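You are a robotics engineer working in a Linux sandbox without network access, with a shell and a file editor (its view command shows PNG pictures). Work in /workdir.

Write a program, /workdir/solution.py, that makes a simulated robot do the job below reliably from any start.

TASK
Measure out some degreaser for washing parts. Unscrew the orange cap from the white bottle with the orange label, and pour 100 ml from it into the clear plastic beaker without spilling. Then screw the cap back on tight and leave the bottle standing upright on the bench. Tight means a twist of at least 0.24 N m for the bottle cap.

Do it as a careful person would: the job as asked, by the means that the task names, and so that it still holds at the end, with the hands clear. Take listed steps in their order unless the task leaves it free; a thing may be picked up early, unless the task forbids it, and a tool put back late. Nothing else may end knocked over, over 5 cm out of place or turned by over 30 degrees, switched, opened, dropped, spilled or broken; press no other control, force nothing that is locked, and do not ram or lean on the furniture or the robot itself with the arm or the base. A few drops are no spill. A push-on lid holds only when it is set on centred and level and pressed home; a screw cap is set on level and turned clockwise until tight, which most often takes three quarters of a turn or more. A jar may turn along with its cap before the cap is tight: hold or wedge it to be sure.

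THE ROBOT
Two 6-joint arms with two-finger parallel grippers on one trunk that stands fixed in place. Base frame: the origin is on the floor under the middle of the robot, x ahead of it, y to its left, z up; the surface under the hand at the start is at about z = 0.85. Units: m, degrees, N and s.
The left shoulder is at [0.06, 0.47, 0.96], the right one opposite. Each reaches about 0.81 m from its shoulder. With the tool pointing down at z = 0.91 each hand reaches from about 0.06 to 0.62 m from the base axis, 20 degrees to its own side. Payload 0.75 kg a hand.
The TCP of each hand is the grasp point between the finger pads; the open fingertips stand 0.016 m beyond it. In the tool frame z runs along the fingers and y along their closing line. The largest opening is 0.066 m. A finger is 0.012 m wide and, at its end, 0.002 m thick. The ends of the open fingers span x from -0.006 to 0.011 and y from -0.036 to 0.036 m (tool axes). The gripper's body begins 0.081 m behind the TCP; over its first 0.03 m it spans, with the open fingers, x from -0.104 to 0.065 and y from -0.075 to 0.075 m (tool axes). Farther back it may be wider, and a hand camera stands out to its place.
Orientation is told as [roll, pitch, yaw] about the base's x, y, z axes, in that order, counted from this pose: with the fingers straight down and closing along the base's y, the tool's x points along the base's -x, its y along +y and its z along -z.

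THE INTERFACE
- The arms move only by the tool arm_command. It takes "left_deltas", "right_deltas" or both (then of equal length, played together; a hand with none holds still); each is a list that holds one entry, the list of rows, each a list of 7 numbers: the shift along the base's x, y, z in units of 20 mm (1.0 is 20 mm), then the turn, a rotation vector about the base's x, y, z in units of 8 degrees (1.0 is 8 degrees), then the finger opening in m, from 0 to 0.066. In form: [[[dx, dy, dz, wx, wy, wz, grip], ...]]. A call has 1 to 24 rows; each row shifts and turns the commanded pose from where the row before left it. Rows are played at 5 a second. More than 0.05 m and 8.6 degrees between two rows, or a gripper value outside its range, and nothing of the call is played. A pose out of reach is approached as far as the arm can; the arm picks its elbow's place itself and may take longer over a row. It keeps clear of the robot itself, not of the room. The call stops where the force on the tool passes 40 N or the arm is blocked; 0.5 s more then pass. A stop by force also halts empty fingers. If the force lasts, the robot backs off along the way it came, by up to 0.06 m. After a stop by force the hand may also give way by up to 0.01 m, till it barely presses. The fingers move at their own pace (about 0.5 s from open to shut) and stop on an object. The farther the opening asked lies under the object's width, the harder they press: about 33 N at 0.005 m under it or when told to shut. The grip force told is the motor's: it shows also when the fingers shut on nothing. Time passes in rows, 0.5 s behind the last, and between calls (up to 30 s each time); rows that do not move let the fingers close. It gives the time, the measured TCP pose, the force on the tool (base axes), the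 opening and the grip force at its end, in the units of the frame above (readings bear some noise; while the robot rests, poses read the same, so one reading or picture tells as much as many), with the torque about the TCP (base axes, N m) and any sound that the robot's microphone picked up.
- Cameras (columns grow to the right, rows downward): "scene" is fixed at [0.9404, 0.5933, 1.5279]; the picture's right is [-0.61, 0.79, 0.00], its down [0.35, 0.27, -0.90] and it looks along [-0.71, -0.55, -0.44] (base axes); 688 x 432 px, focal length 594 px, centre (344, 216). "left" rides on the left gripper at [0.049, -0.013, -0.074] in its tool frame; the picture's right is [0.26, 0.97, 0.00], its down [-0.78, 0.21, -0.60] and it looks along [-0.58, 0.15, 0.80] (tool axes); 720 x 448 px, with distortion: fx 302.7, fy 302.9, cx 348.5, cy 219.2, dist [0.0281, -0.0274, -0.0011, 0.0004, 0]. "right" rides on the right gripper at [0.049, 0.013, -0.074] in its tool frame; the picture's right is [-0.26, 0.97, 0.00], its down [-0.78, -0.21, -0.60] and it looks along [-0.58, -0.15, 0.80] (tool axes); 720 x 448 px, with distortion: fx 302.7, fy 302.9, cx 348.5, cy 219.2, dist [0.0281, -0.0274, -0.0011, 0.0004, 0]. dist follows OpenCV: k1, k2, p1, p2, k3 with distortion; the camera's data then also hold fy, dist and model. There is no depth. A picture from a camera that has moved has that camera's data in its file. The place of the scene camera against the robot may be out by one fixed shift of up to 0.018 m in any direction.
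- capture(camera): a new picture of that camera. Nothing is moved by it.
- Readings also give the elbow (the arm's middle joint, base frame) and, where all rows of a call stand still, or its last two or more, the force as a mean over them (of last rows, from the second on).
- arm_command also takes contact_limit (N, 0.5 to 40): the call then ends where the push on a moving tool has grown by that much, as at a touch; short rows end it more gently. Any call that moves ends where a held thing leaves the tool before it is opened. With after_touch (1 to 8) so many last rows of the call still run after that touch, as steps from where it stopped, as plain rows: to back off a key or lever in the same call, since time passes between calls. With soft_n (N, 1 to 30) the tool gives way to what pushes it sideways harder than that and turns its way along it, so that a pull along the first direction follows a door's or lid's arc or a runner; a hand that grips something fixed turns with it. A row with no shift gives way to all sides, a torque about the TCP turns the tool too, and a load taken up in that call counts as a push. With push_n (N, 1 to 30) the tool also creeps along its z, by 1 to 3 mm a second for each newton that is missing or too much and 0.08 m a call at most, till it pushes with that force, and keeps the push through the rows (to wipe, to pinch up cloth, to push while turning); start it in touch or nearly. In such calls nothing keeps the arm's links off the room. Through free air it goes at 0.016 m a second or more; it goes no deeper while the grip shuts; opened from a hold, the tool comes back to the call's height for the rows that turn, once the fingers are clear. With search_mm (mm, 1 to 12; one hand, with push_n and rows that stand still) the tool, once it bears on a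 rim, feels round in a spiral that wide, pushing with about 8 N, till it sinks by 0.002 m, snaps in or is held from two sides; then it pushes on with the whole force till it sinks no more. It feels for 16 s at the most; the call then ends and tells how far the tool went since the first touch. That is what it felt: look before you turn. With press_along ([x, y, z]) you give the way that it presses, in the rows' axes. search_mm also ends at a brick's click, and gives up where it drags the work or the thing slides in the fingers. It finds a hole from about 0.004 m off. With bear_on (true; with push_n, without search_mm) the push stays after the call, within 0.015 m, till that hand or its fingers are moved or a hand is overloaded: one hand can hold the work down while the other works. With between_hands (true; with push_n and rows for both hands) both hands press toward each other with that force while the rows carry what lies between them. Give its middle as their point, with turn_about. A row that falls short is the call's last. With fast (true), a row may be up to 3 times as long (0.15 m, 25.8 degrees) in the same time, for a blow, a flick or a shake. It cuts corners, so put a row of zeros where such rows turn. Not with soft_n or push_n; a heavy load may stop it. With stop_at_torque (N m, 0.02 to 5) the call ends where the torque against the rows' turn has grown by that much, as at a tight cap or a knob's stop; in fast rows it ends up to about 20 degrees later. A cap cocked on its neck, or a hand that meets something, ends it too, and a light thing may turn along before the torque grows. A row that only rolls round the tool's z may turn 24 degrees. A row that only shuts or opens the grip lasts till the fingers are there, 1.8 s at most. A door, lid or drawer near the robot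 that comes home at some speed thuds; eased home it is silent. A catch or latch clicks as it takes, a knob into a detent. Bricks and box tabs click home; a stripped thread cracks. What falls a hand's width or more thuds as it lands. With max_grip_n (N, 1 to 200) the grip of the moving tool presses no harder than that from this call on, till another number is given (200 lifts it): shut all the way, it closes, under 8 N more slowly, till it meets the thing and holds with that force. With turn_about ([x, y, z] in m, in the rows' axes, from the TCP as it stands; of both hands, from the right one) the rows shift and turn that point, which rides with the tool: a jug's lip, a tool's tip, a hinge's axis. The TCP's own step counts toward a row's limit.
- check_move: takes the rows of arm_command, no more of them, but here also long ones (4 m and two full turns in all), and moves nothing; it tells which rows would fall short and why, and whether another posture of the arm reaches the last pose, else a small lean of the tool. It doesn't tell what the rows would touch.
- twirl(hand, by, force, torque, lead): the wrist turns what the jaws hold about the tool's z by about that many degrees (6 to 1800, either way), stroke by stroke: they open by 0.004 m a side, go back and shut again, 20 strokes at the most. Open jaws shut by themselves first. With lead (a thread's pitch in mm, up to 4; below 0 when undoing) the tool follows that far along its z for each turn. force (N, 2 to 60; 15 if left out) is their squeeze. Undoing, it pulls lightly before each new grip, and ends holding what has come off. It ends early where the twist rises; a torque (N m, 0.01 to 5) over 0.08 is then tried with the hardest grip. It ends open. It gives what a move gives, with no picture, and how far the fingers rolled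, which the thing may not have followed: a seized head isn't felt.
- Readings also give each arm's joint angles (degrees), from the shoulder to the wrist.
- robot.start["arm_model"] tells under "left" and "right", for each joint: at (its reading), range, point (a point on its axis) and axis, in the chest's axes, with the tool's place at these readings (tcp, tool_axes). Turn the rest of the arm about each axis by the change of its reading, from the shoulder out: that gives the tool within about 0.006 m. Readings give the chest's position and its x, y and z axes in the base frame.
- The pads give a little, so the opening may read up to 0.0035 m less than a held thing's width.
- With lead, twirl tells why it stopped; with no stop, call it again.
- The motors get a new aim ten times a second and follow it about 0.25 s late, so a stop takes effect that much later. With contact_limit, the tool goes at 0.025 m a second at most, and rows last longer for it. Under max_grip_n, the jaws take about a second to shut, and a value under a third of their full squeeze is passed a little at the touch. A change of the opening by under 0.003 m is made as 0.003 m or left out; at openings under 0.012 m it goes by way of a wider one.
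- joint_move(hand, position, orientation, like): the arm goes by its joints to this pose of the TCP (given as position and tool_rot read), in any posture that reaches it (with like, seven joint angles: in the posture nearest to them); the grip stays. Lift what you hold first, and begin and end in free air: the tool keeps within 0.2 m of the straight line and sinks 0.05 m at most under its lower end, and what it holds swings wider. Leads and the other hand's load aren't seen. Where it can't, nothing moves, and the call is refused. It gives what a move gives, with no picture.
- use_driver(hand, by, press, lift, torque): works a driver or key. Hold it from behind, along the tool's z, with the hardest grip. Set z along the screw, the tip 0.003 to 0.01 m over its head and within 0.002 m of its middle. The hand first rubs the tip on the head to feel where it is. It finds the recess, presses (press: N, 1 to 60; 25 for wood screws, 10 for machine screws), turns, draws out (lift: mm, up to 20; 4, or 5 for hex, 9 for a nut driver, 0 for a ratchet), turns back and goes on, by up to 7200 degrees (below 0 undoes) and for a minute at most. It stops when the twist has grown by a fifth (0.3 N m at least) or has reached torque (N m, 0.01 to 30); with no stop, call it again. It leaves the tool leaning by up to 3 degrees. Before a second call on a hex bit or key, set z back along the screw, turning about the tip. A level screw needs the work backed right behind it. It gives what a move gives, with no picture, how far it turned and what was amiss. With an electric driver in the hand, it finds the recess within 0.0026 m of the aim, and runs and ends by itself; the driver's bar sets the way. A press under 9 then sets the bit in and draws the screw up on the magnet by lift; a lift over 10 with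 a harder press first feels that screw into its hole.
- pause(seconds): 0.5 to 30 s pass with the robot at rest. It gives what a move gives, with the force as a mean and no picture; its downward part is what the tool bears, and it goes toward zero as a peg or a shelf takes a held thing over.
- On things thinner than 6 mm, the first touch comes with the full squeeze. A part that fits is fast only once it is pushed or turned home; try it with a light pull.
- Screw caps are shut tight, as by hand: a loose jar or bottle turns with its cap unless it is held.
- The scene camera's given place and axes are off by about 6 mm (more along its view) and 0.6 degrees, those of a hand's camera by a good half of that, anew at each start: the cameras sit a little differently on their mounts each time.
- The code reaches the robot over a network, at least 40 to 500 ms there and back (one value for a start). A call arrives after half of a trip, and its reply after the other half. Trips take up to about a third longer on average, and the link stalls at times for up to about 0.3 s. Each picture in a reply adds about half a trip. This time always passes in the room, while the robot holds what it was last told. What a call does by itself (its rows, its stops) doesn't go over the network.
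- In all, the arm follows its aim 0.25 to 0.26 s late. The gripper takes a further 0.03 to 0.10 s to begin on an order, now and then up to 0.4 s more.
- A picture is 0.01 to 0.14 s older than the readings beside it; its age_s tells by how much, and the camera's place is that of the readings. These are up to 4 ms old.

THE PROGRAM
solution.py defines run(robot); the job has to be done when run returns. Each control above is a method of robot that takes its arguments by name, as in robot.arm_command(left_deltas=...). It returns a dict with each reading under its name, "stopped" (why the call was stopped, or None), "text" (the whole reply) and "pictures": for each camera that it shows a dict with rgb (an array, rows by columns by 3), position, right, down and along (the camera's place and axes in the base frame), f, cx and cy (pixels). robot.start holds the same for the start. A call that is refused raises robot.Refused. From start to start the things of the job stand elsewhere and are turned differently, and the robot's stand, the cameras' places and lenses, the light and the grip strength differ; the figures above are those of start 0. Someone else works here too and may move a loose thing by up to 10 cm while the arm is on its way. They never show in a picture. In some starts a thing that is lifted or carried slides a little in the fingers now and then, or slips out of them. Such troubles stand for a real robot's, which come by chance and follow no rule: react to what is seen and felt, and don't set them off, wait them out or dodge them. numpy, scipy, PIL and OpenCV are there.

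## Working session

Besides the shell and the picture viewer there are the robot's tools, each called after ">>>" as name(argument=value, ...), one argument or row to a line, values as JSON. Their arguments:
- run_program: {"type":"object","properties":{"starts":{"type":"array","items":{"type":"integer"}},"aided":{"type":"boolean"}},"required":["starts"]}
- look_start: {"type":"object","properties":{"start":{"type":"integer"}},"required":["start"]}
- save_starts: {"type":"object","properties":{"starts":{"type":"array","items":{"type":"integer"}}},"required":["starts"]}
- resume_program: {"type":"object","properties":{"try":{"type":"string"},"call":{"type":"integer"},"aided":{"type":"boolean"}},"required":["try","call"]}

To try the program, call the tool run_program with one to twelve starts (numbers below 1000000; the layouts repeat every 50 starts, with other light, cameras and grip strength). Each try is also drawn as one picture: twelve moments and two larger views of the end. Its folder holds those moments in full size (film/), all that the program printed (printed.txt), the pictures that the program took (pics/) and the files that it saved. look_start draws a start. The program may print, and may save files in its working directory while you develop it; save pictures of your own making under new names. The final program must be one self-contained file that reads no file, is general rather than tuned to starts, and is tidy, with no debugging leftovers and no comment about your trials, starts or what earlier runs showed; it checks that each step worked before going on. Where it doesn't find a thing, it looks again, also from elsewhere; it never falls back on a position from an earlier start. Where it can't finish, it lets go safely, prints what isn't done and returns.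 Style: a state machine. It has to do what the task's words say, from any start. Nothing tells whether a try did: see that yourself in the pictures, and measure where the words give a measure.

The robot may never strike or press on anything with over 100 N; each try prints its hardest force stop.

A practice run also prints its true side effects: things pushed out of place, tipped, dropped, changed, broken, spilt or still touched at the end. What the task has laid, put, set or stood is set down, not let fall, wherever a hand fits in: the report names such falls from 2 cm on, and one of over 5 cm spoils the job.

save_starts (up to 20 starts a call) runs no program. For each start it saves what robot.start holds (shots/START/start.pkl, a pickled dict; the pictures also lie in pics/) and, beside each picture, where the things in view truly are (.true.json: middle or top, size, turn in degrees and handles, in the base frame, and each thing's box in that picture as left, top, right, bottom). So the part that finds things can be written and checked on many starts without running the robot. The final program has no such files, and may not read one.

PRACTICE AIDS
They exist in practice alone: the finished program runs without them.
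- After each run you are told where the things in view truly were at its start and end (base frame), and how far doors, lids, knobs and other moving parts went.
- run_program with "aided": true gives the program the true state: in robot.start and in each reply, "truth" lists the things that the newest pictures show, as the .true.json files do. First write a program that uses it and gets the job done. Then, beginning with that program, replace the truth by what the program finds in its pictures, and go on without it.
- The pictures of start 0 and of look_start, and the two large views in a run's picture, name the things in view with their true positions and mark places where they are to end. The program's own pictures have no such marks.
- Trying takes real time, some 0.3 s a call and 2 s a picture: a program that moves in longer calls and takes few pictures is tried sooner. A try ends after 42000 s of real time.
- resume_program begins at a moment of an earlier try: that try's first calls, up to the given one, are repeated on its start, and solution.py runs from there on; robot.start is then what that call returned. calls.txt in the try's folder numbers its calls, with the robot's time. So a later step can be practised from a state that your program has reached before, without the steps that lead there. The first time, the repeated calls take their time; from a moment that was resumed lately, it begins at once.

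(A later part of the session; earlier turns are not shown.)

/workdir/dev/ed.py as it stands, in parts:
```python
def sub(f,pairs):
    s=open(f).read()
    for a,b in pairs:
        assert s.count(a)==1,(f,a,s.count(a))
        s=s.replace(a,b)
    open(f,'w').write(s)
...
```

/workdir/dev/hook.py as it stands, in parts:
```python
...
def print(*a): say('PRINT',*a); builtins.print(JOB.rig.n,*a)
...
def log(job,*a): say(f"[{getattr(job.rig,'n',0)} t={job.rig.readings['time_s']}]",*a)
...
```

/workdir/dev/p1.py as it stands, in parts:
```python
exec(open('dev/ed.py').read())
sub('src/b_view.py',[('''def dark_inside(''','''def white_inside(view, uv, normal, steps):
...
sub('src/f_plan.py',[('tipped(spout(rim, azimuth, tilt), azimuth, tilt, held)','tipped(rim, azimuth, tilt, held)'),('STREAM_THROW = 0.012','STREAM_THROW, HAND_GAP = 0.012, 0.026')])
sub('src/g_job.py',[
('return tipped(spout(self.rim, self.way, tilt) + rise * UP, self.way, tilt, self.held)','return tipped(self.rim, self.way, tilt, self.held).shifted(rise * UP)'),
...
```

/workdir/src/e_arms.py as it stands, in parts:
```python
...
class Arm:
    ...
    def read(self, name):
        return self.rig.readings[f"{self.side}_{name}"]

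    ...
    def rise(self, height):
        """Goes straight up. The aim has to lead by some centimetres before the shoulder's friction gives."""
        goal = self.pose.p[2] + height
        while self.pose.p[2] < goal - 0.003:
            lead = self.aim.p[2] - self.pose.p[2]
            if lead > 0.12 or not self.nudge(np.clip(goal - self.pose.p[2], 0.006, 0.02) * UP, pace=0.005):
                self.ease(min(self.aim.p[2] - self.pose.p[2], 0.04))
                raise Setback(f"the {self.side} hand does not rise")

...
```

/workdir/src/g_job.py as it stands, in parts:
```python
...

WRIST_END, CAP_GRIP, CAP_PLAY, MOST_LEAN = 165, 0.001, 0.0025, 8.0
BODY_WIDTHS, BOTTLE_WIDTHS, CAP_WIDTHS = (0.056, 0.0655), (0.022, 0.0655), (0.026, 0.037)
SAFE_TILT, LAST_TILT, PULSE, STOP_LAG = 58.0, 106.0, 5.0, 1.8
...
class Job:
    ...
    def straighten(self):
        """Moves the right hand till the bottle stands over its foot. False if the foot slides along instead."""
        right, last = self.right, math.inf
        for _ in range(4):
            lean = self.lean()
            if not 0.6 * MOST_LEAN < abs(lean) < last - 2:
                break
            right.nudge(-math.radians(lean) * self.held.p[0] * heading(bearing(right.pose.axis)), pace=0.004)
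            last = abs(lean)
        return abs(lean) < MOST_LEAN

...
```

```bash
cd /workdir && grep -v "sight_\|find_leaning" runs/060_start28/log.txt | awk '/grasp/{f=1} f' | sed 's/ker=.*//' | cut -c1-330 | head -24; echo;  grep -v "sight_\|find_leaning" runs/060_start9/log.txt | awk '/grasp/{f=1} f' | sed 's/ker=.*//' | cut -c1-300 | head -44
```

```text
== 46 t=51.3 grasp
== 52 t=60.2 shut_right
[54 t=62.9] note_standing held=60.5 b=[0.4755 0.1483 0.8604] right p=[0.4722 0.157  0.9209] aim-p=[ 2.  1. 29.] w=0.0634 q=[60.2, 58.1, 0.0, 58.2, 31.8, -25.8, -36.2] tle=[0.495, 0.156, 0.944]/0/-85 cap=[0.495, 0.156, 1.034]/0/-85 
== 54 t=62.9 bring
[55 t=62.9] look_round [ 0.3761 -0.2095  0.9377] to_room=[ 0.0404 -0.002  -0.    ] bench=0.8487 edge=0.321 gap=0.154 tle=[0.495, 0.156, 0.944]/0/-85 cap=[0.495, 0.156, 1.034]/0/-85 
[62 t=72.0] lift right p=[0.4557 0.1302 0.9313] aim-p=[ 1.  1. 56.] w=0.0634 q=[60.3, 49.7, 0.0, 71.3, 29.8, -27.6, -34.0]
[65 t=75.7] haul right p=[0.3659 0.1713 0.9491] aim-p=[-1.  2. 23.] w=0.0634 q=[67.9, 49.9, 0.0, 74.9, 19.1, -39.8, -24.2]
   land from right p=[0.3659 0.1713 0.9491] aim-p=[-1.  2. 23.] w=0.0634  to right p=[0.3649 0.172  0.9232] aim-p=[0. 1. 7.] w=0.0634 q=[
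[72 t=82.7] note_standing held=62.8 b=[0.3754 0.1707 0.8604] right p=[0.3649 0.172  0.9232] aim-p=[0. 1. 7.] w=0.0634 q=[68.0, 53.6, 0.0, 73.9, 18.1, -43.4, -23.0] tle=[0.389, 0.167, 0.946]/8/-78 cap=[0.38, 0.158, 1.035]/8/-78 
== 72 t=82.7 bring
[73 t=82.7] lean -8.0 right p=[0.3649 0.172  0.9232] aim-p=[0. 1. 7.] w=0.0634 q=[68.0, 53.6, 0.0, 73.9, 18.1, -43.4, -23.0] tle=[0.389, 0.167, 0.946]/8/-78 cap=[0.38, 0.158, 1.035]/8/-78 
[74 t=82.7] look_round [ 0.376  -0.2096  0.9377] to_room=[ 0.0404 -0.002  -0.    ] bench=0.8487 edge=0.321 gap=0.054 tle=[0.389, 0.167, 0.946]/8/-78 cap=[0.38, 0.158, 1.035]/8/-78 
[75 t=90.9] note_standing held=62.0 b=[0.3831 0.1997 0.8604] right p=[0.3738 0.2007 0.9224] aim-p=[ 8. -3.  8.] w=0.0633 q=[68.1, 58.9, 0.0, 62.3, 19.7, -37.0, -24.5] tle=[0.398, 0.197, 0.946]/6/-77 cap=[0.393, 0.19, 1.035]/6/-77 
DRAGGED 0.03 true tilt=6 at=[0.398 0.197 0.946] centre along=10 h=72 w=0.0633 q=62.3
== 76 t=90.9 centre
[96 t=114.9] take_cap left p=[0.3969 0.1934 1.0458] aim-p=[-1.  1. 10.] w=0.0323 q=[42.6, 15.9, 0.0, 71.8, -7.1, 93.4, 1.1] gf=32.9 tle=[0.398, 0.199, 0.946]/6/-77 cap=[0.393, 0.191, 1.035]/6/-77 
HELD true tilt=6 at=[0.398 0.199 0.946] centre along=11 h=72 w=0.0633 q=61.8
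== 98 t=116.1 let_go
   n z=0.9204 lead=0.030 F=[2.8, 18.2, -5.9] left z=1.0457
   n z=0.9219 lead=0.048 F=[8.2, 25.3, -15.0] left z=1.0457
   n z=0.9313 lead=0.059 F=[5.4, 19.8, -15.6] left z=1.0457
   n z=0.9330 lead=0.077 F=[4.9, 16.3, -21.1] left z=1.0457
   n z=0.9334 lead=0.097 F=[8.1, 24.2, -28.6] left z=1.0457
  [105] !! arm_command ['stops so far: 1, the hardest at 40 N', 'stopped in row 4 (right hand): the force on the tool passed its limit at 40 N (the readings are from after the stop); the commanded pose is now the measured one']

== 27 t=37.6 grasp
== 33 t=47.8 shut_right
[35 t=52.5] note_standing held=136.8 b=[0.4058 0.1171 0.8547] right p=[0.4156 0.1309 0.9915] aim-p=[-2. -1.  6.] w=0.065 q=[62.4, 39.3, 0.0, 78.1, 28.5, -22.7, -25.6] tle=[0.421, 0.136, 0.945]/2/-124 cap=[0.419, 0.133, 1.034]/2/-124 
== 35 t=52.5 bring
== 35 t=52.5 regrip
PRINT the bottle has shifted in the fingers
[37 t=53.7] lean -2.7 right p=[0.4156 0.1306 0.9915] aim-p=[-2. -0. -5.] w=0.065 q=[62.4, 39.4, 0.0, 78.3, 27.3, -23.5, -24.3] tle=[0.421, 0.135, 0.945]/2/-124 cap=[0.419, 0.133, 1.034]/2/-124 
== 42 t=66.3 shut_right
[44 t=71.3] note_standing held=136.7 b=[0.394  0.0988 0.8547] right p=[0.4117 0.1281 0.9914] aim-p=[-2.  0.  7.] w=0.0653 q=[62.4, 37.1, 0.0, 77.0, 46.9, -13.6, -45.3] tle=[0.417, 0.133, 0.946]/5/-122 cap=[0.411, 0.128, 1.035]/5/-122 
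== 44 t=71.3 bring
== 44 t=71.3 regrip
PRINT the bottle has shifted in the fingers
[46 t=72.6] lean -5.2 right p=[0.4106 0.1281 0.9925] aim-p=[-1.  0. -6.] w=0.0646 q=[62.4, 37.1, 0.0, 77.4, 42.7, -14.4, -40.7] tle=[0.416, 0.133, 0.946]/5/-122 cap=[0.41, 0.129, 1.035]/5/-122 
[48 t=79.0] lean -0.1 right p=[0.4172 0.1367 0.991 ] aim-p=[-0.  1. -5.] w=0.0643 q=[62.3, 39.2, 0.0, 73.8, 47.4, -13.6, -45.5] tle=[0.421, 0.14, 0.945]/2/-122 cap=[0.419, 0.141, 1.034]/2/-122 
== 53 t=92.5 shut_right
[55 t=95.5] note_standing held=95.3 b=[0.4038 0.1145 0.8547] right p=[0.4169 0.1361 0.95  ] aim-p=[-0. -0. 10.] w=0.0643 q=[62.4, 42.5, 0.0, 74.8, 41.5, -15.5, -39.5] tle=[0.419, 0.138, 0.944]/1/-123 cap=[0.418, 0.137, 1.034]/1/-123 
== 55 t=95.5 bring
[56 t=95.5] look_round [ 0.5257 -0.2413  0.9495] to_room=[0.0137 0.0395 0.    ] bench=0.8605 edge=0.320 gap=0.084 tle=[0.419, 0.138, 0.944]/1/-123 cap=[0.418, 0.137, 1.034]/1/-123 
[61 t=104.2] lift right p=[0.4164 0.1355 0.9613] aim-p=[ 0.  0. 59.] w=0.0643 q=[62.4, 40.9, 0.0, 72.3, 73.6, -10.6, -72.1]
[63 t=107.3] haul right p=[0.4016 0.1381 0.9706] aim-p=[ 1.  0. 13.] w=0.0643 q=[63.8, 44.0, 0.0, 79.9, 18.6, -36.1, -15.5]
   land from right p=[0.4016 0.1381 0.9706] aim-p=[ 1.  0. 13.] w=0.0643  to right p=[0.4013 0.1379 0.9534] aim-p=[1. 0. 0.] w=0.0643 q=[
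[68 t=113.1] note_standing held=98.7 b=[0.4036 0.1402 0.8547] right p=[0.4013 0.1379 0.9534] aim-p=[1. 0. 0.] w=0.0643 q=[63.7, 46.3, 0.0, 80.0, 17.0, -39.4, -14.0] tle=[0.406, 0.14, 0.947]/19/-123 cap=[0.39, 0.116, 1.032]/19/-123 
== 68 t=113.1 bring
[69 t=113.1] lean -19.8 right p=[0.4013 0.1379 0.9534] aim-p=[1. 0. 0.] w=0.0643 q=[63.7, 46.3, 0.0, 80.0, 17.0, -39.4, -14.0] tle=[0.406, 0.14, 0.947]/19/-123 cap=[0.39, 0.116, 1.032]/19/-123 
== 69 t=113.1 regrip
PRINT the bottle has shifted in the fingers
[71 t=118.5] lean -19.6 right p=[0.4017 0.1379 0.9532] aim-p=[ 0.  0. -5.] w=0.0643 q=[63.7, 46.6, 0.0, 79.8, 17.0, -39.9, -13.7] tle=[0.407, 0.14, 0.947]/19/-123 cap=[0.391, 0.116, 1.032]/19/-123 
[73 t=125.7] lean 1.5 right p=[0.4196 0.1643 0.9489] aim-p=[ 3.  1. -0.] w=0.064 q=[63.2, 52.5, 0.0, 68.3, 18.2, -34.3, -15.8] tle=[0.425, 0.167, 0.944]/0/-125 cap=[0.425, 0.168, 1.034]/0/-124 
== 75 t=133.7 shut_right
[77 t=136.3] note_standing held=92.5 b=[0.4216 0.1674 0.8547] right p=[0.4204 0.1657 0.9472] aim-p=[ 2. -0. 10.] w=0.0634 q=[63.2, 52.7, 0.0, 67.7, 18.4, -33.1, -15.8] tle=[0.425, 0.168, 0.944]/0/-125 cap=[0.425, 0.168, 1.034]/0/-124 
== 77 t=136.3 bring
[78 t=136.3] look_round [ 0.5257 -0.2413  0.9495] to_room=[0.0137 0.0395 0.    ] bench=0.8605 edge=0.320 gap=0.102 tle=[0.425, 0.168, 0.944]/0/-125 cap=[0.425, 0.168, 1.034]/0/-124 
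[79 t=141.5] note_standing held=92.5 b=[0.4468 0.2028 0.8547] right p=[0.4458 0.2013 0.9472] aim-p=[ 4.  0. 10.] w=0.0634 q=[62.4, 62.8, 0.0, 46.9, 24.2, -22.6, -22.7] tle=[0.45, 0.204, 0.944]/0/-124 cap=[0.45, 0.204, 1.034]/0/-124 
DRAGGED 0.045 true tilt=0 at=[0.45  0.204 0.944] centre along=5 h=97 w=0.0634 q=46.9
== 80 t=141.5 centre
[98 t=168.4] take_cap left p=[0.4496 0.2057 1.044 ] aim-p=[-2. -1. 13.] w=0.0323 q=[33.1, 22.7, 0.0, 61.6, 2.7, 95.4, -0.3] gf=32.5 tle=[0.451, 0.205, 0.944]/0/-124 cap=[0.451, 0.204, 1.034]/0/-124 
HELD true tilt=0 at=[0.451 0.205 0.944] centre along=5 h=97 w=0.0634 q=46.1
== 100 t=169.8 let_go
   n z=0.9403 lead=0.037 F=[-4.9, -6.5, -4.4] left z=1.0437
   n z=0.9443 lead=0.053 F=[5.7, 9.0, -10.9] left z=1.0437
   n z=0.9634 lead=0.054 F=[-0.6, 0.3, -9.0] left z=1.0437
   n z=0.9827 lead=0.055 F=[-1.3, 0.7, -8.5] left z=1.0437
   n z=0.9926 lead=0.055 F=[-0.9, 0.6, -9.6] left z=1.0437
RAISED 0.138 true tilt=0 at=[0.45  0.205 0.944] centre along=1 h=143 w=0.0659 q=43.0
```

```bash
cd /workdir && cat > dev/grasps.py <<'EOF'
import glob,re,numpy as np
rows=[]
for d in sorted(glob.glob('runs/0[45][0-9]_start*')):
    if d[5:8]<'042': continue
    try: L=open(d+'/log.txt').read()
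    except: continue
    m=re.search(r'grasp\n(?:==.*shut_right\n)?(.*)\n',L)
    if not m: continue
    k=re.search(r'held=([\d.]+).*aim-p=\[(.*?)\] w=([\d.]+)',m[1])
    if not k: print(d,m[1][:100]); continue
    ws=[float(x) for x in re.findall(r'note_standing.*? w=([\d.]+)',L)]
    rows.append((float(k[3]),float(k[1]),d[5:],len(re.findall('has s[hl]i',L))))
print(np.percentile([r[0] for r in rows],[0,5,25,50,75,95,100]),np.percentile([r[1] for r in rows],[0,5,25,50,75,95,100]),len(rows))
for r in sorted(rows,reverse=True)[:14]: print(r)
for r in sorted(rows)[:8]: print(r)
EOF
python dev/grasps.py
```

```text
[0.0617   0.062    0.0625   0.0628   0.0632   0.063455 0.0638  ] [ 80.2   83.19  86.7   87.95  89.3   91.21 118.1 ] 130
(0.0638, 88.8, '054_start31', 1)
(0.0638, 87.2, '056_start31', 0)
(0.0637, 91.1, '044_start29', 1)
(0.0636, 89.7, '049_start65', 0)
(0.0636, 86.6, '049_start57', 0)
(0.0635, 89.5, '050_start15', 0)
(0.0635, 89.5, '042_start15', 0)
(0.0634, 90.4, '050_start29', 0)
(0.0634, 90.1, '043_start20', 0)
(0.0634, 89.5, '042_start22', 0)
(0.0634, 88.8, '044_start24', 0)
(0.0634, 88.1, '053_start24', 0)
(0.0634, 88.0, '051_start22', 0)
(0.0634, 87.7, '043_start19', 0)
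(0.0617, 85.9, '052_start8', 2)
(0.0617, 90.5, '042_start0', 0)
(0.0619, 81.0, '054_start33', 0)
(0.0619, 86.6, '043_start12', 0)
(0.0619, 86.9, '044_start0', 0)
(0.0619, 92.4, '049_start0', 0)
(0.062, 87.9, '057_start2', 2)
(0.062, 88.8, '050_start8', 1)
```

```bash
cd /workdir && cat > /tmp/p.py <<'EOF'
exec(open('dev/ed.py').read())
g='src/g_job.py'
sub(g,[("165, 0.001, 0.0025, 8.0","165, 0.001, 0.0025, 6.5"),
("(0.056, 0.0655), (0.022, 0.0655)","(0.056, 0.067), (0.022, 0.067)"),
("if not 0.6 * MOST_LEAN < abs(lean)","if not 0.7 * MOST_LEAN < abs(lean)")])
sub('src/e_arms.py',[("if lead > 0.12 or","if lead > 0.085 or")])
EOF
python /tmp/p.py; cp -r src dev/src_ctx11b; timeout 560 python dev/mock.py 2>&1 | cut -c1-260; dev/mk.sh dev/hook.py
```

```text
none; V=101 th=281 t=295 n=0; V=101 th=281 t=289 n=0; V=100 th=281 t=305 n=0; V=99 th=281 t=298 n=0
slide; V=101 th=281 t=302 n=1; V=101 th=281 t=298 n=1; V=100 th=281 t=305 n=0; V=99 th=281 t=307 n=1
drop; V=102 th=281 t=351 n=4; V=99 th=281 t=319 n=2; V=100 th=281 t=305 n=0; V=99 th=281 t=298 n=0
capdrop; V=0 th=0 t=151 n=2 FAIL take_aim: the cap is not in the left hand | the cap has slipped from the left hand | Not done: the dose is not poured (about 0 ml are in the beak; V=0 th=0 t=251 n=5 FAIL unscrew: the left hand missed the cap | unscrew: the lef
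move; V=101 th=281 t=383 n=1; V=101 th=281 t=289 n=0; V=100 th=281 t=305 n=0; V=98 th=281 t=423 n=1
blind; V=99 th=281 t=547 n=3; V=100 th=281 t=288 n=0; V=99 th=281 t=466 n=2; V=98 th=281 t=505 n=2
stop; V=99 th=281 t=394 n=1; V=99 th=281 t=481 n=3; V=100 th=281 t=307 n=1; V=100 th=281 t=413 n=1
refuse; V=101 th=281 t=295 n=0; V=101 th=281 t=289 n=0; V=100 th=281 t=305 n=0; V=100 th=281 t=303 n=1
fetch; V=0 th=270 t=34 n=2 FAIL fetch: no place is free where both hands reach the bottle | fetch: no place is free where both hands reach the bottle | Not done: the dose is not poured (about 0 ml are in the beak; V=101 th=281 t=321 n=0; V=101 th=281 t=322 n=0
```

>>> run_program(
  starts=[113,126,128,122,105,130,109,116,137,119,103,127],
)

```text
start 113: the program ran to its end; ended at 518 s after 288 calls; force stops 0; side effects: none; picture: runs/061_start113/film.png
truly, at the start (base frame, m): degreaser bottle middle [0.549, 0.072, 0.944], turned -97.0 degrees; wash beaker middle [0.447, -0.133, 0.895], turned 76.0 degrees; bottle cap middle [0.549, 0.072, 1.033], turned -97.0 degrees
truly, at the end (base frame, m): degreaser bottle middle [0.392, 0.158, 0.944], turned -69.0 degrees; wash beaker middle [0.447, -0.133, 0.895], turned 76.0 degrees; bottle cap middle [0.392, 0.158, 1.034], turned 0.0 degrees; yellow harness brake connector middle [0.649, 0.189, 0.865], turned -60.0 degrees; test lead plug middle [0.641, 0.566, 0.855], turned 96.0 degrees; green harness display connector middle [0.67, 0.201, 0.876], turned -59.0 degrees; yellow-ringed harness brake connector middle [0.657, 0.228, 0.864], turned -121.0 degrees; wiring harness middle [0.645, 0.239, 0.857], turned 163.0 degrees; harness branch middle [0.679, 0.249, 0.869]; right brake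 handle middle [0.713, 0.106, 0.862], turned to -0.0 degrees (shut 0.0, open 22.0); harness main connector middle [0.694, 0.188, 0.856], turned 56.0 degrees; harness branch middle [0.682, 0.244, 0.865]; harness cable middle [0.69, 0.219, 0.859]; harness branch middle [0.683, 0.247, 0.858]; harness branch middle [0.689, 0.24, 0.859]
truly, parts that move: left brake handle turns from 0 (shut) to 22 (open) degrees: -0 at the start, -0 to -0 on the way, -0 at the end; right brake handle turns from 0 (shut) to 22 (open) degrees: -0 at the start, -0 to -0 on the way, -0 at the end
288 Done: about 99 ml poured, cap tight, bottle standing

start 126: the program ran to its end; ended at 447 s after 261 calls; force stops 0; side effects: none; picture: runs/061_start126/film.png
truly, at the start (base frame, m): degreaser bottle middle [0.442, 0.093, 0.944], turned -6.0 degrees; wash beaker middle [0.577, -0.163, 0.895], turned 133.0 degrees; bottle cap middle [0.442, 0.093, 1.033], turned -6.0 degrees
truly, at the end (base frame, m): degreaser bottle middle [0.405, 0.154, 0.944], turned -1.0 degrees; wash beaker middle [0.577, -0.163, 0.895], turned 133.0 degrees; bottle cap middle [0.405, 0.154, 1.034], turned 64.0 degrees; yellow harness brake connector middle [0.649, 0.189, 0.865], turned -60.0 degrees; green harness display connector middle [0.67, 0.201, 0.876], turned -59.0 degrees; yellow-ringed harness brake connector middle [0.657, 0.228, 0.864], turned -121.0 degrees; wiring harness middle [0.645, 0.239, 0.857], turned 163.0 degrees; test lead plug middle [0.641, 0.566, 0.855], turned 96.0 degrees; right brake handle middle [0.713, 0.106, 0.862], turned to -0.0 degrees (shut 0.0, open 22.0); harness branch middle [0.679, 0.249, 0.869]; harness main connector middle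 [0.694, 0.188, 0.856], turned 56.0 degrees; harness branch middle [0.682, 0.244, 0.865]; harness cable middle [0.69, 0.219, 0.859]; harness branch middle [0.683, 0.247, 0.858]; harness branch middle [0.689, 0.24, 0.859]; left brake handle middle [0.733, -0.012, 0.862], turned to -0.0 degrees (shut 0.0, open 22.0)
truly, parts that move: right brake handle turns from 0 (shut) to 22 (open) degrees: -0 at the start, -0 to -0 on the way, -0 at the end; left brake handle turns from 0 (shut) to 22 (open) degrees: -0 at the start, -0 to -0 on the way, -0 at the end; left barrel adjuster turns from 0 (shut) to 1800 (open) degrees: 0 at the start, 0 to 0 on the way, 0 at the end
207 the bottle has shifted in the fingers
261 Done: about 100 ml poured, cap tight, bottle standing

start 128: the program ran to its end; ended at 413 s after 317 calls; force stops 0; side effects: none; picture: runs/061_start128/film.png
truly, at the start (base frame, m): degreaser bottle middle [0.495, 0.157, 0.944], turned -81.0 degrees; wash beaker middle [0.419, -0.214, 0.895], turned 112.0 degrees; bottle cap middle [0.495, 0.157, 1.033], turned -81.0 degrees; yellow harness brake connector middle [0.649, 0.189, 0.865], turned -60.0 degrees
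truly, at the end (base frame, m): degreaser bottle middle [0.408, 0.149, 0.944], turned -80.0 degrees; wash beaker middle [0.419, -0.214, 0.895], turned 112.0 degrees; bottle cap middle [0.408, 0.149, 1.034], turned -11.0 degrees; yellow harness brake connector middle [0.649, 0.189, 0.865], turned -60.0 degrees; blue-ringed harness throttle connector middle [0.659, 0.203, 0.868], turned -80.0 degrees; green harness display connector middle [0.67, 0.201, 0.876], turned -59.0 degrees; yellow-ringed harness brake connector middle [0.657, 0.228, 0.864], turned -121.0 degrees; wiring harness middle [0.645, 0.239, 0.857], turned 163.0 degrees; right brake handle middle [0.713, 0.106, 0.862], turned to -0.0 degrees (shut 0.0, open 22.0); harness branch middle [0.679, 0.249, 0.869]; harness cable middle [0.69, 0.219, 0.859]; harness branch middle [0.682, 0.244, 0.865]; harness branch middle [0.683, 0.247, 0.858]; harness branch middle [0.689, 0.24, 0.859]; left brake handle middle [0.733, -0.012, 0.862], turned to -0.0 degrees (shut 0.0, open 22.0); brake lever lead middle [0.749, 0.058, 0.855]
truly, parts that move: right brake handle turns from 0 (shut) to 22 (open) degrees: -0 at the start, -0 to -0 on the way, -0 at the end; left brake handle turns from 0 (shut) to 22 (open) degrees: -0 at the start, -0 to -0 on the way, -0 at the end; right barrel adjuster turns from 0 (shut) to 1800 (open) degrees: 0 at the start, 0 to 0 on the way, 0 at the end
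251 the bottle has shifted in the fingers
317 Done: about 101 ml poured, cap tight, bottle standing

start 122: the program ran to its end; ended at 381 s after 292 calls; force stops 0; side effects: none; picture: runs/061_start122/film.png
truly, at the start (base frame, m): degreaser bottle middle [0.526, 0.085, 0.944], turned 116.0 degrees; wash beaker middle [0.496, -0.203, 0.895], turned 136.0 degrees; bottle cap middle [0.526, 0.085, 1.033], turned 116.0 degrees
truly, at the end (base frame, m): degreaser bottle middle [0.445, 0.165, 0.944], turned 125.0 degrees; wash beaker middle [0.496, -0.203, 0.895], turned 136.0 degrees; bottle cap middle [0.445, 0.165, 1.034], turned -168.0 degrees; yellow harness brake connector middle [0.699, 0.189, 0.865], turned -60.0 degrees; green harness display connector middle [0.72, 0.201, 0.876], turned -59.0 degrees; yellow-ringed harness brake connector middle [0.707, 0.228, 0.864], turned -121.0 degrees; wiring harness middle [0.695, 0.239, 0.857], turned 163.0 degrees; test lead plug middle [0.691, 0.566, 0.855], turned 96.0 degrees; harness branch middle [0.729, 0.249, 0.869]; harness main connector middle [0.744, 0.187, 0.856], turned 56.0 degrees; harness branch middle [0.732, 0.244, 0.865]; right brake handle middle [0.763, 0.105, 0.862], turned to -0.0 degrees (shut 0.0, open 22.0); harness cable middle [0.74, 0.218, 0.859]; harness branch middle [0.733, 0.247, 0.858]; harness branch middle [0.739, 0.24, 0.859]
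truly, parts that move: right brake handle turns from 0 (shut) to 22 (open) degrees: -0 at the start, -0 to -0 on the way, -0 at the end; left brake handle turns from 0 (shut) to 22 (open) degrees: -0 at the start, -0 to -0 on the way, -0 at the end
292 Done: about 99 ml poured, cap tight, bottle standing

start 105: the program ran to its end; ended at 423 s after 241 calls; force stops 0; side effects: none; picture: runs/061_start105/film.png
truly, at the start (base frame, m): degreaser bottle middle [0.38, 0.169, 0.944], turned 26.0 degrees; wash beaker middle [0.361, 0.015, 0.895], turned 126.0 degrees; bottle cap middle [0.38, 0.169, 1.033], turned 26.0 degrees; microfibre cloth middle [0.43, -0.512, 0.853], its own corners [[0.32, -0.417, 0.854], [0.335, -0.619, 0.853], [0.539, -0.607, 0.855], [0.526, -0.402, 0.856]], 100% lying open; nail brush middle [0.57, -0.37, 0.867], turned -5.0 degrees; yellow harness brake connector middle [0.599, 0.239, 0.865], turned -60.0 degrees; wiring harness middle [0.595, 0.289, 0.857], turned 163.0 degrees; yellow-ringed harness brake connector middle [0.607, 0.278, 0.864], turned -121.0 degrees; blue-ringed harness throttle connector middle [0.609, 0.253, 0.868], turned -80.0 degrees; green harness display connector middle [0.62, 0.251, 0.876], turned -59.0 degrees; sponge middle [0.53, -0.68, 0.866]; harness branch middle [0.629, 0.299, 0.869]; lock ring middle [0.6, -0.28, 0.9], turned -90.0 degrees; harness branch middle [0.632, 0.294, 0.865]; harness branch middle [0.633, 0.297, 0.858]
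truly, at the end (base frame, m): degreaser bottle middle [0.359, 0.162, 0.944], turned 29.0 degrees; wash beaker middle [0.361, 0.015, 0.895], turned 126.0 degrees; bottle cap middle [0.359, 0.162, 1.034], turned 89.0 degrees
truly, parts that move: right brake handle turns from 0 (shut) to 22 (open) degrees: -0 at the start, -0 to -0 on the way, -0 at the end; left brake handle turns from 0 (shut) to 22 (open) degrees: -0 at the start, -0 to -0 on the way, -0 at the end
241 Done: about 102 ml poured, cap tight, bottle standing

start 130: the program ran to its end; ended at 388 s after 269 calls; force stops 0; side effects: none; picture: runs/061_start130/film.png
truly, at the start (base frame, m): degreaser bottle middle [0.497, -0.025, 0.944], turned -78.0 degrees; wash beaker middle [0.476, -0.226, 0.895], turned -4.0 degrees; bottle cap middle [0.497, -0.025, 1.033], turned -78.0 degrees; yellow harness brake connector middle [0.599, 0.139, 0.865], turned -60.0 degrees; blue-ringed harness throttle connector middle [0.609, 0.153, 0.868], turned -80.0 degrees; green harness display connector middle [0.62, 0.151, 0.876], turned -59.0 degrees; yellow-ringed harness brake connector middle [0.607, 0.178, 0.864], turned -121.0 degrees; wiring harness middle [0.595, 0.189, 0.857], turned 163.0 degrees
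truly, at the end (base frame, m): degreaser bottle middle [0.387, 0.152, 0.944], turned -65.0 degrees; wash beaker middle [0.476, -0.226, 0.895], turned -4.0 degrees; bottle cap middle [0.387, 0.152, 1.034], turned 14.0 degrees; yellow harness brake connector middle [0.599, 0.139, 0.865], turned -60.0 degrees; green harness display connector middle [0.62, 0.151, 0.876], turned -59.0 degrees; yellow-ringed harness brake connector middle [0.607, 0.178, 0.864], turned -121.0 degrees; test lead plug middle [0.591, 0.516, 0.855], turned 96.0 degrees; wiring harness middle [0.595, 0.189, 0.857], turned 163.0 degrees; harness branch middle [0.629, 0.199, 0.869]; harness branch middle [0.632, 0.194, 0.865]; harness cable middle [0.64, 0.168, 0.859]; harness main connector middle [0.644, 0.137, 0.856], turned 56.0 degrees; harness branch middle [0.633, 0.197, 0.858]; harness branch middle [0.639, 0.19, 0.859]; right brake handle middle [0.663, 0.055, 0.862], turned to -0.0 degrees (shut 0.0, open 22.0); brake lever lead middle [0.699, 0.008, 0.855]
truly, parts that move: left brake handle turns from 0 (shut) to 22 (open) degrees: -0 at the start, -0 to -0 on the way, -0 at the end; right brake handle turns from 0 (shut) to 22 (open) degrees: -0 at the start, -0 to -0 on the way, -0 at the end; right barrel adjuster turns from 0 (shut) to 1800 (open) degrees: 0 at the start, 0 to 0 on the way, 0 at the end; left barrel adjuster turns from 0 (shut) to 1800 (open) degrees: 0 at the start, 0 to 0 on the way, 0 at the end
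211 the bottle has shifted in the fingers
269 Done: about 98 ml poured, cap tight, bottle standing

start 109: the program ran to its end; ended at 502 s after 302 calls; force stops 0; side effects: none; picture: runs/061_start109/film.png
truly, at the start (base frame, m): degreaser bottle middle [0.425, 0.138, 0.944], turned -125.0 degrees; wash beaker middle [0.539, -0.21, 0.895], turned 43.0 degrees; bottle cap middle [0.425, 0.138, 1.033], turned -125.0 degrees
truly, at the end (base frame, m): degreaser bottle middle [0.412, 0.144, 0.944], turned -126.0 degrees; wash beaker middle [0.539, -0.21, 0.895], turned 43.0 degrees; bottle cap middle [0.412, 0.144, 1.034], turned -67.0 degrees; right brake handle middle [0.713, 0.156, 0.862], turned to -0.0 degrees (shut 0.0, open 22.0); left brake handle middle [0.733, 0.038, 0.862], turned to -0.0 degrees (shut 0.0, open 22.0); harness cable middle [0.69, 0.269, 0.859]; brake lever lead middle [0.749, 0.108, 0.855]; left brake lever middle [0.752, 0.102, 0.865], turned -90.0 degrees
truly, parts that move: right brake handle turns from 0 (shut) to 22 (open) degrees: -0 at the start, -0 to -0 on the way, -0 at the end; left brake handle turns from 0 (shut) to 22 (open) degrees: -0 at the start, -0 to -0 on the way, -0 at the end; left barrel adjuster turns from 0 (shut) to 1800 (open) degrees: 0 at the start, 0 to 0 on the way, 0 at the end
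91 carry: the bottle is not in the right hand
91 the bottle has slipped from the right hand
302 Done: about 98 ml poured, cap tight, bottle standing

start 116: the program ran to its end; ended at 443 s after 262 calls; force stops 0; side effects: none; picture: runs/061_start116/film.png
truly, at the start (base frame, m): degreaser bottle middle [0.405, 0.064, 0.944], turned 111.0 degrees; wash beaker middle [0.334, -0.157, 0.895], turned 106.0 degrees; bottle cap middle [0.405, 0.064, 1.033], turned 111.0 degrees; yellow harness brake connector middle [0.599, 0.139, 0.865], turned -60.0 degrees; wiring harness middle [0.595, 0.189, 0.857], turned 163.0 degrees; yellow-ringed harness brake connector middle [0.607, 0.178, 0.864], turned -121.0 degrees; green harness display connector middle [0.62, 0.151, 0.876], turned -59.0 degrees
truly, at the end (base frame, m): degreaser bottle middle [0.385, 0.137, 0.944], turned 127.0 degrees; wash beaker middle [0.334, -0.157, 0.895], turned 106.0 degrees; bottle cap middle [0.385, 0.137, 1.034], turned 160.0 degrees; right brake lever middle [0.725, 0.08, 0.865], turned -90.0 degrees; chainring middle [0.747, 0.34, 0.86], turned 95.0 degrees; right barrel adjuster middle [0.728, 0.128, 0.865], turned to 0.0 degrees (shut 0.0, open 1800.0)
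truly, parts that move: left brake handle turns from 0 (shut) to 22 (open) degrees: -0 at the start, -0 to -0 on the way, -0 at the end; right brake handle turns from 0 (shut) to 22 (open) degrees: -0 at the start, -0 to -0 on the way, -0 at the end; right barrel adjuster turns from 0 (shut) to 1800 (open) degrees: 0 at the start, 0 to 0 on the way, 0 at the end; left barrel adjuster turns from 0 (shut) to 1800 (open) degrees: 0 at the start, 0 to 0 on the way, 0 at the end
204 the bottle has shifted in the fingers
262 Done: about 99 ml poured, cap tight, bottle standing

start 137: the program ran to its end; ended at 416 s after 321 calls; force stops 0; side effects: none; picture: runs/061_start137/film.png
truly, at the start (base frame, m): degreaser bottle middle [0.505, 0.183, 0.944], turned -53.0 degrees; wash beaker middle [0.367, -0.029, 0.895], turned -74.0 degrees; bottle cap middle [0.505, 0.183, 1.033], turned -53.0 degrees; microfibre cloth middle [0.43, -0.512, 0.853], its own corners [[0.32, -0.417, 0.854], [0.335, -0.619, 0.853], [0.539, -0.607, 0.855], [0.526, -0.402, 0.856]], 100% lying open; nail brush middle [0.57, -0.37, 0.867], turned -5.0 degrees; yellow harness brake connector middle [0.599, 0.239, 0.865], turned -60.0 degrees; blue-ringed harness throttle connector middle [0.609, 0.253, 0.868], turned -80.0 degrees; green harness display connector middle [0.62, 0.251, 0.876], turned -59.0 degrees; yellow-ringed harness brake connector middle [0.607, 0.278, 0.864], turned -121.0 degrees; wiring harness middle [0.595, 0.289, 0.857], turned 163.0 degrees; sponge middle [0.53, -0.68, 0.866]; lock ring middle [0.6, -0.28, 0.9], turned -90.0 degrees; harness branch middle [0.629, 0.299, 0.869]; harness branch middle [0.632, 0.294, 0.865]
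truly, at the end (base frame, m): degreaser bottle middle [0.359, 0.187, 0.944], turned -47.0 degrees; wash beaker middle [0.367, -0.029, 0.895], turned -74.0 degrees; bottle cap middle [0.359, 0.187, 1.034], turned 22.0 degrees; wiring harness middle [0.595, 0.289, 0.857], turned 163.0 degrees; yellow-ringed harness brake connector middle [0.607, 0.278, 0.864], turned -121.0 degrees; harness branch middle [0.629, 0.299, 0.869]; harness branch middle [0.632, 0.294, 0.865]; yellow harness brake connector middle [0.599, 0.239, 0.865], turned -60.0 degrees; green harness display connector middle [0.62, 0.251, 0.876], turned -59.0 degrees; harness branch middle [0.633, 0.297, 0.858]; harness branch middle [0.639, 0.29, 0.859]; harness cable middle [0.64, 0.269, 0.859]; right brake handle middle [0.663, 0.156, 0.862], turned to -0.0 degrees (shut 0.0, open 22.0); chainring middle [0.747, 0.44, 0.86], turned 95.0 degrees; left brake handle middle [0.683, 0.038, 0.862], turned to -0.0 degrees (shut 0.0, open 22.0)
truly, parts that move: left brake handle turns from 0 (shut) to 22 (open) degrees: -0 at the start, -0 to -0 on the way, -0 at the end; right brake handle turns from 0 (shut) to 22 (open) degrees: -0 at the start, -0 to -0 on the way, -0 at the end
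321 Done: about 101 ml poured, cap tight, bottle standing

start 119: the program ran to its end; ended at 449 s after 275 calls; force stops 0; side effects: none; picture: runs/061_start119/film.png
truly, at the start (base frame, m): degreaser bottle middle [0.384, 0.208, 0.944], turned -25.0 degrees; wash beaker middle [0.347, -0.159, 0.895], turned 12.0 degrees; bottle cap middle [0.384, 0.208, 1.033], turned -25.0 degrees; microfibre cloth middle [0.38, -0.512, 0.853], its own corners [[0.27, -0.417, 0.854], [0.285, -0.619, 0.853], [0.489, -0.607, 0.855], [0.476, -0.402, 0.856]], 100% lying open; nail brush middle [0.52, -0.37, 0.867], turned -5.0 degrees; wiring harness middle [0.545, 0.289, 0.857], turned 163.0 degrees; yellow-ringed harness brake connector middle [0.557, 0.278, 0.864], turned -121.0 degrees; yellow harness brake connector middle [0.549, 0.239, 0.865], turned -60.0 degrees; blue-ringed harness throttle connector middle [0.559, 0.253, 0.868], turned -80.0 degrees; green harness display connector middle [0.57, 0.251, 0.876], turned -59.0 degrees; harness branch middle [0.579, 0.299, 0.869]; harness branch middle [0.582, 0.294, 0.865]; sponge middle [0.48, -0.68, 0.866]; harness branch middle [0.583, 0.297, 0.858]; harness branch middle [0.589, 0.29, 0.859]; harness cable middle [0.59, 0.269, 0.859]
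truly, at the end (base frame, m): degreaser bottle middle [0.365, 0.155, 0.944], turned -32.0 degrees; wash beaker middle [0.347, -0.159, 0.895], turned 12.0 degrees; bottle cap middle [0.365, 0.155, 1.034], turned 34.0 degrees; yellow harness brake connector middle [0.549, 0.239, 0.865], turned -60.0 degrees; harness branch middle [0.579, 0.299, 0.869]; wiring harness middle [0.545, 0.289, 0.857], turned 163.0 degrees; yellow-ringed harness brake connector middle [0.557, 0.278, 0.864], turned -121.0 degrees; harness branch middle [0.582, 0.294, 0.865]; green harness display connector middle [0.57, 0.251, 0.876], turned -59.0 degrees; harness branch middle [0.583, 0.297, 0.858]; harness branch middle [0.589, 0.29, 0.859]; right brake handle middle [0.613, 0.156, 0.862], turned to -0.0 degrees (shut 0.0, open 22.0); test lead plug middle [0.541, 0.616, 0.855], turned 96.0 degrees; harness cable middle [0.59, 0.269, 0.859]; left brake handle middle [0.633, 0.038, 0.862], turned to -0.0 degrees (shut 0.0, open 22.0); harness main connector middle [0.594, 0.238, 0.856], turned 56.0 degrees
truly, parts that move: right brake handle turns from 0 (shut) to 22 (open) degrees: -0 at the start, -0 to -0 on the way, -0 at the end; left brake handle turns from 0 (shut) to 22 (open) degrees: -0 at the start, -0 to -0 on the way, -0 at the end; right barrel adjuster turns from 0 (shut) to 1800 (open) degrees: 0 at the start, 0 to 0 on the way, 0 at the end
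275 Done: about 99 ml poured, cap tight, bottle standing

start 103: the program ran to its end; ended at 430 s after 285 calls; force stops 1, the hardest at 40 N; side effects: none; picture: runs/061_start103/film.png
truly, at the start (base frame, m): degreaser bottle middle [0.497, 0.041, 0.944], turned -64.0 degrees; wash beaker middle [0.523, -0.265, 0.895], turned -128.0 degrees; bottle cap middle [0.497, 0.041, 1.033], turned -64.0 degrees
truly, at the end (base frame, m): degreaser bottle middle [0.402, 0.154, 0.944], turned -54.0 degrees; wash beaker middle [0.523, -0.265, 0.895], turned -128.0 degrees; bottle cap middle [0.402, 0.154, 1.034], turned -2.0 degrees; right brake handle middle [0.713, 0.106, 0.862], turned to -0.0 degrees (shut 0.0, open 22.0); harness cable middle [0.69, 0.219, 0.859]; left brake handle middle [0.733, -0.012, 0.862], turned to -0.0 degrees (shut 0.0, open 22.0)
truly, parts that move: left brake handle turns from 0 (shut) to 22 (open) degrees: -0 at the start, -0 to -0 on the way, -0 at the end; right brake handle turns from 0 (shut) to 22 (open) degrees: -0 at the start, -0 to -0 on the way, -0 at the end
285 Done: about 100 ml poured, cap tight, bottle standing

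start 127: the program ran to its end; ended at 350 s after 261 calls; force stops 0; side effects: none; picture: runs/061_start127/film.png
truly, at the start (base frame, m): degreaser bottle middle [0.441, 0.167, 0.944], turned -84.0 degrees; wash beaker middle [0.452, -0.043, 0.895], turned -174.0 degrees; bottle cap middle [0.441, 0.167, 1.033], turned -84.0 degrees; microfibre cloth middle [0.43, -0.512, 0.853], its own corners [[0.32, -0.417, 0.854], [0.335, -0.619, 0.853], [0.539, -0.607, 0.855], [0.526, -0.402, 0.856]], 100% lying open; nail brush middle [0.57, -0.37, 0.867], turned -5.0 degrees; yellow harness brake connector middle [0.599, 0.239, 0.865], turned -60.0 degrees; blue-ringed harness throttle connector middle [0.609, 0.253, 0.868], turned -80.0 degrees; green harness display connector middle [0.62, 0.251, 0.876], turned -59.0 degrees; sponge middle [0.53, -0.68, 0.866]; yellow-ringed harness brake connector middle [0.607, 0.278, 0.864], turned -121.0 degrees; wiring harness middle [0.595, 0.289, 0.857], turned 163.0 degrees; lock ring middle [0.6, -0.28, 0.9], turned -90.0 degrees; harness branch middle [0.629, 0.299, 0.869]
truly, at the end (base frame, m): degreaser bottle middle [0.378, 0.155, 0.944], turned -80.0 degrees; wash beaker middle [0.452, -0.043, 0.895], turned -174.0 degrees; bottle cap middle [0.378, 0.155, 1.034], turned -31.0 degrees; wiring harness middle [0.595, 0.289, 0.857], turned 163.0 degrees; yellow harness brake connector middle [0.599, 0.239, 0.865], turned -60.0 degrees; yellow-ringed harness brake connector middle [0.607, 0.278, 0.864], turned -121.0 degrees; harness branch middle [0.629, 0.299, 0.869]; harness branch middle [0.632, 0.294, 0.865]; green harness display connector middle [0.62, 0.251, 0.876], turned -59.0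 degrees; harness branch middle [0.633, 0.297, 0.858]; test lead plug middle [0.591, 0.616, 0.855], turned 96.0 degrees; harness branch middle [0.639, 0.29, 0.859]; harness cable middle [0.64, 0.269, 0.859]; right brake handle middle [0.663, 0.156, 0.862], turned to -0.0 degrees (shut 0.0, open 22.0); left brake handle middle [0.683, 0.038, 0.862], turned to -0.0 degrees (shut 0.0, open 22.0); harness main connector middle [0.644, 0.238, 0.856], turned 56.0 degrees
truly, parts that move: left brake handle turns from 0 (shut) to 22 (open) degrees: -0 at the start, -0 to -0 on the way, -0 at the end; right brake handle turns from 0 (shut) to 22 (open) degrees: -0 at the start, -0 to -0 on the way, -0 at the end; left barrel adjuster turns from 0 (shut) to 1800 (open) degrees: 0 at the start, 0 to 0 on the way, 0 at the end; right barrel adjuster turns from 0 (shut) to 1800 (open) degrees: 0 at the start, 0 to 0 on the way, 0 at the end
261 Done: about 99 ml poured, cap tight, bottle standing
```

```bash
cd /workdir; ls; ls src dev; wc -l src/*; cat dev/mk.sh; diff -r src dev/src_ctx11b && echo same
```

```text
dev
pics
runs
shots
solution.py
src
start0
dev:
calb.py
calf.py
calk.py
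camerr.py
capz.py
dump.py
e1.py
e10.py
e11.py
e12.py
e13.py
e14.py
e15.py
e16.py
e17.py
e18.py
e19.py
e2.py
e3.py
e3lib.py
e4.py
e5.py
e6.py
e7.py
e8.py
e9.py
ed.py
gap.py
gap2.py
grasps.py
hook.py
jt.py
leanset.pkl
leanset.py
letgo.py
lib0.py
list.py
lr.py
lr2.py
lv.py
m_left0.png
m_left1.png
m_left2.png
m_right0.png
m_right1.png
m_right2.png
m_scene0.png
m_scene1.png
m_scene2.png
mk.sh
mock.py
mont.py
p1.py
playset.pkl
res.sh
slide.py
src_ctx10a
src_ctx11a
src_ctx11b
src_ctx4
src_ctx5
src_ctx6
src_ctx7
src_ctx8
src_ctx9
t.py
t28.py
t29.py
t30.py
t31.py
t32.py
t33.py
t34.py
t35.py
t36.py
t37.py
t38.py
t40.py
t41.py
t42.py
t43.py
unwrap.py
util.py
v.png
vis.py
vol.py
which.py
z.png
z.py

src:
a_head.py
b_view.py
c_find.py
d_level.py
e_arms.py
f_plan.py
g_job.py
  115 src/a_head.py
  261 src/b_view.py
  270 src/c_find.py
   29 src/d_level.py
  251 src/e_arms.py
  147 src/f_plan.py
  828 src/g_job.py
 1901 total
#!/bin/bash
cat /workdir/src/*.py "$@" > /workdir/solution.py
same
```

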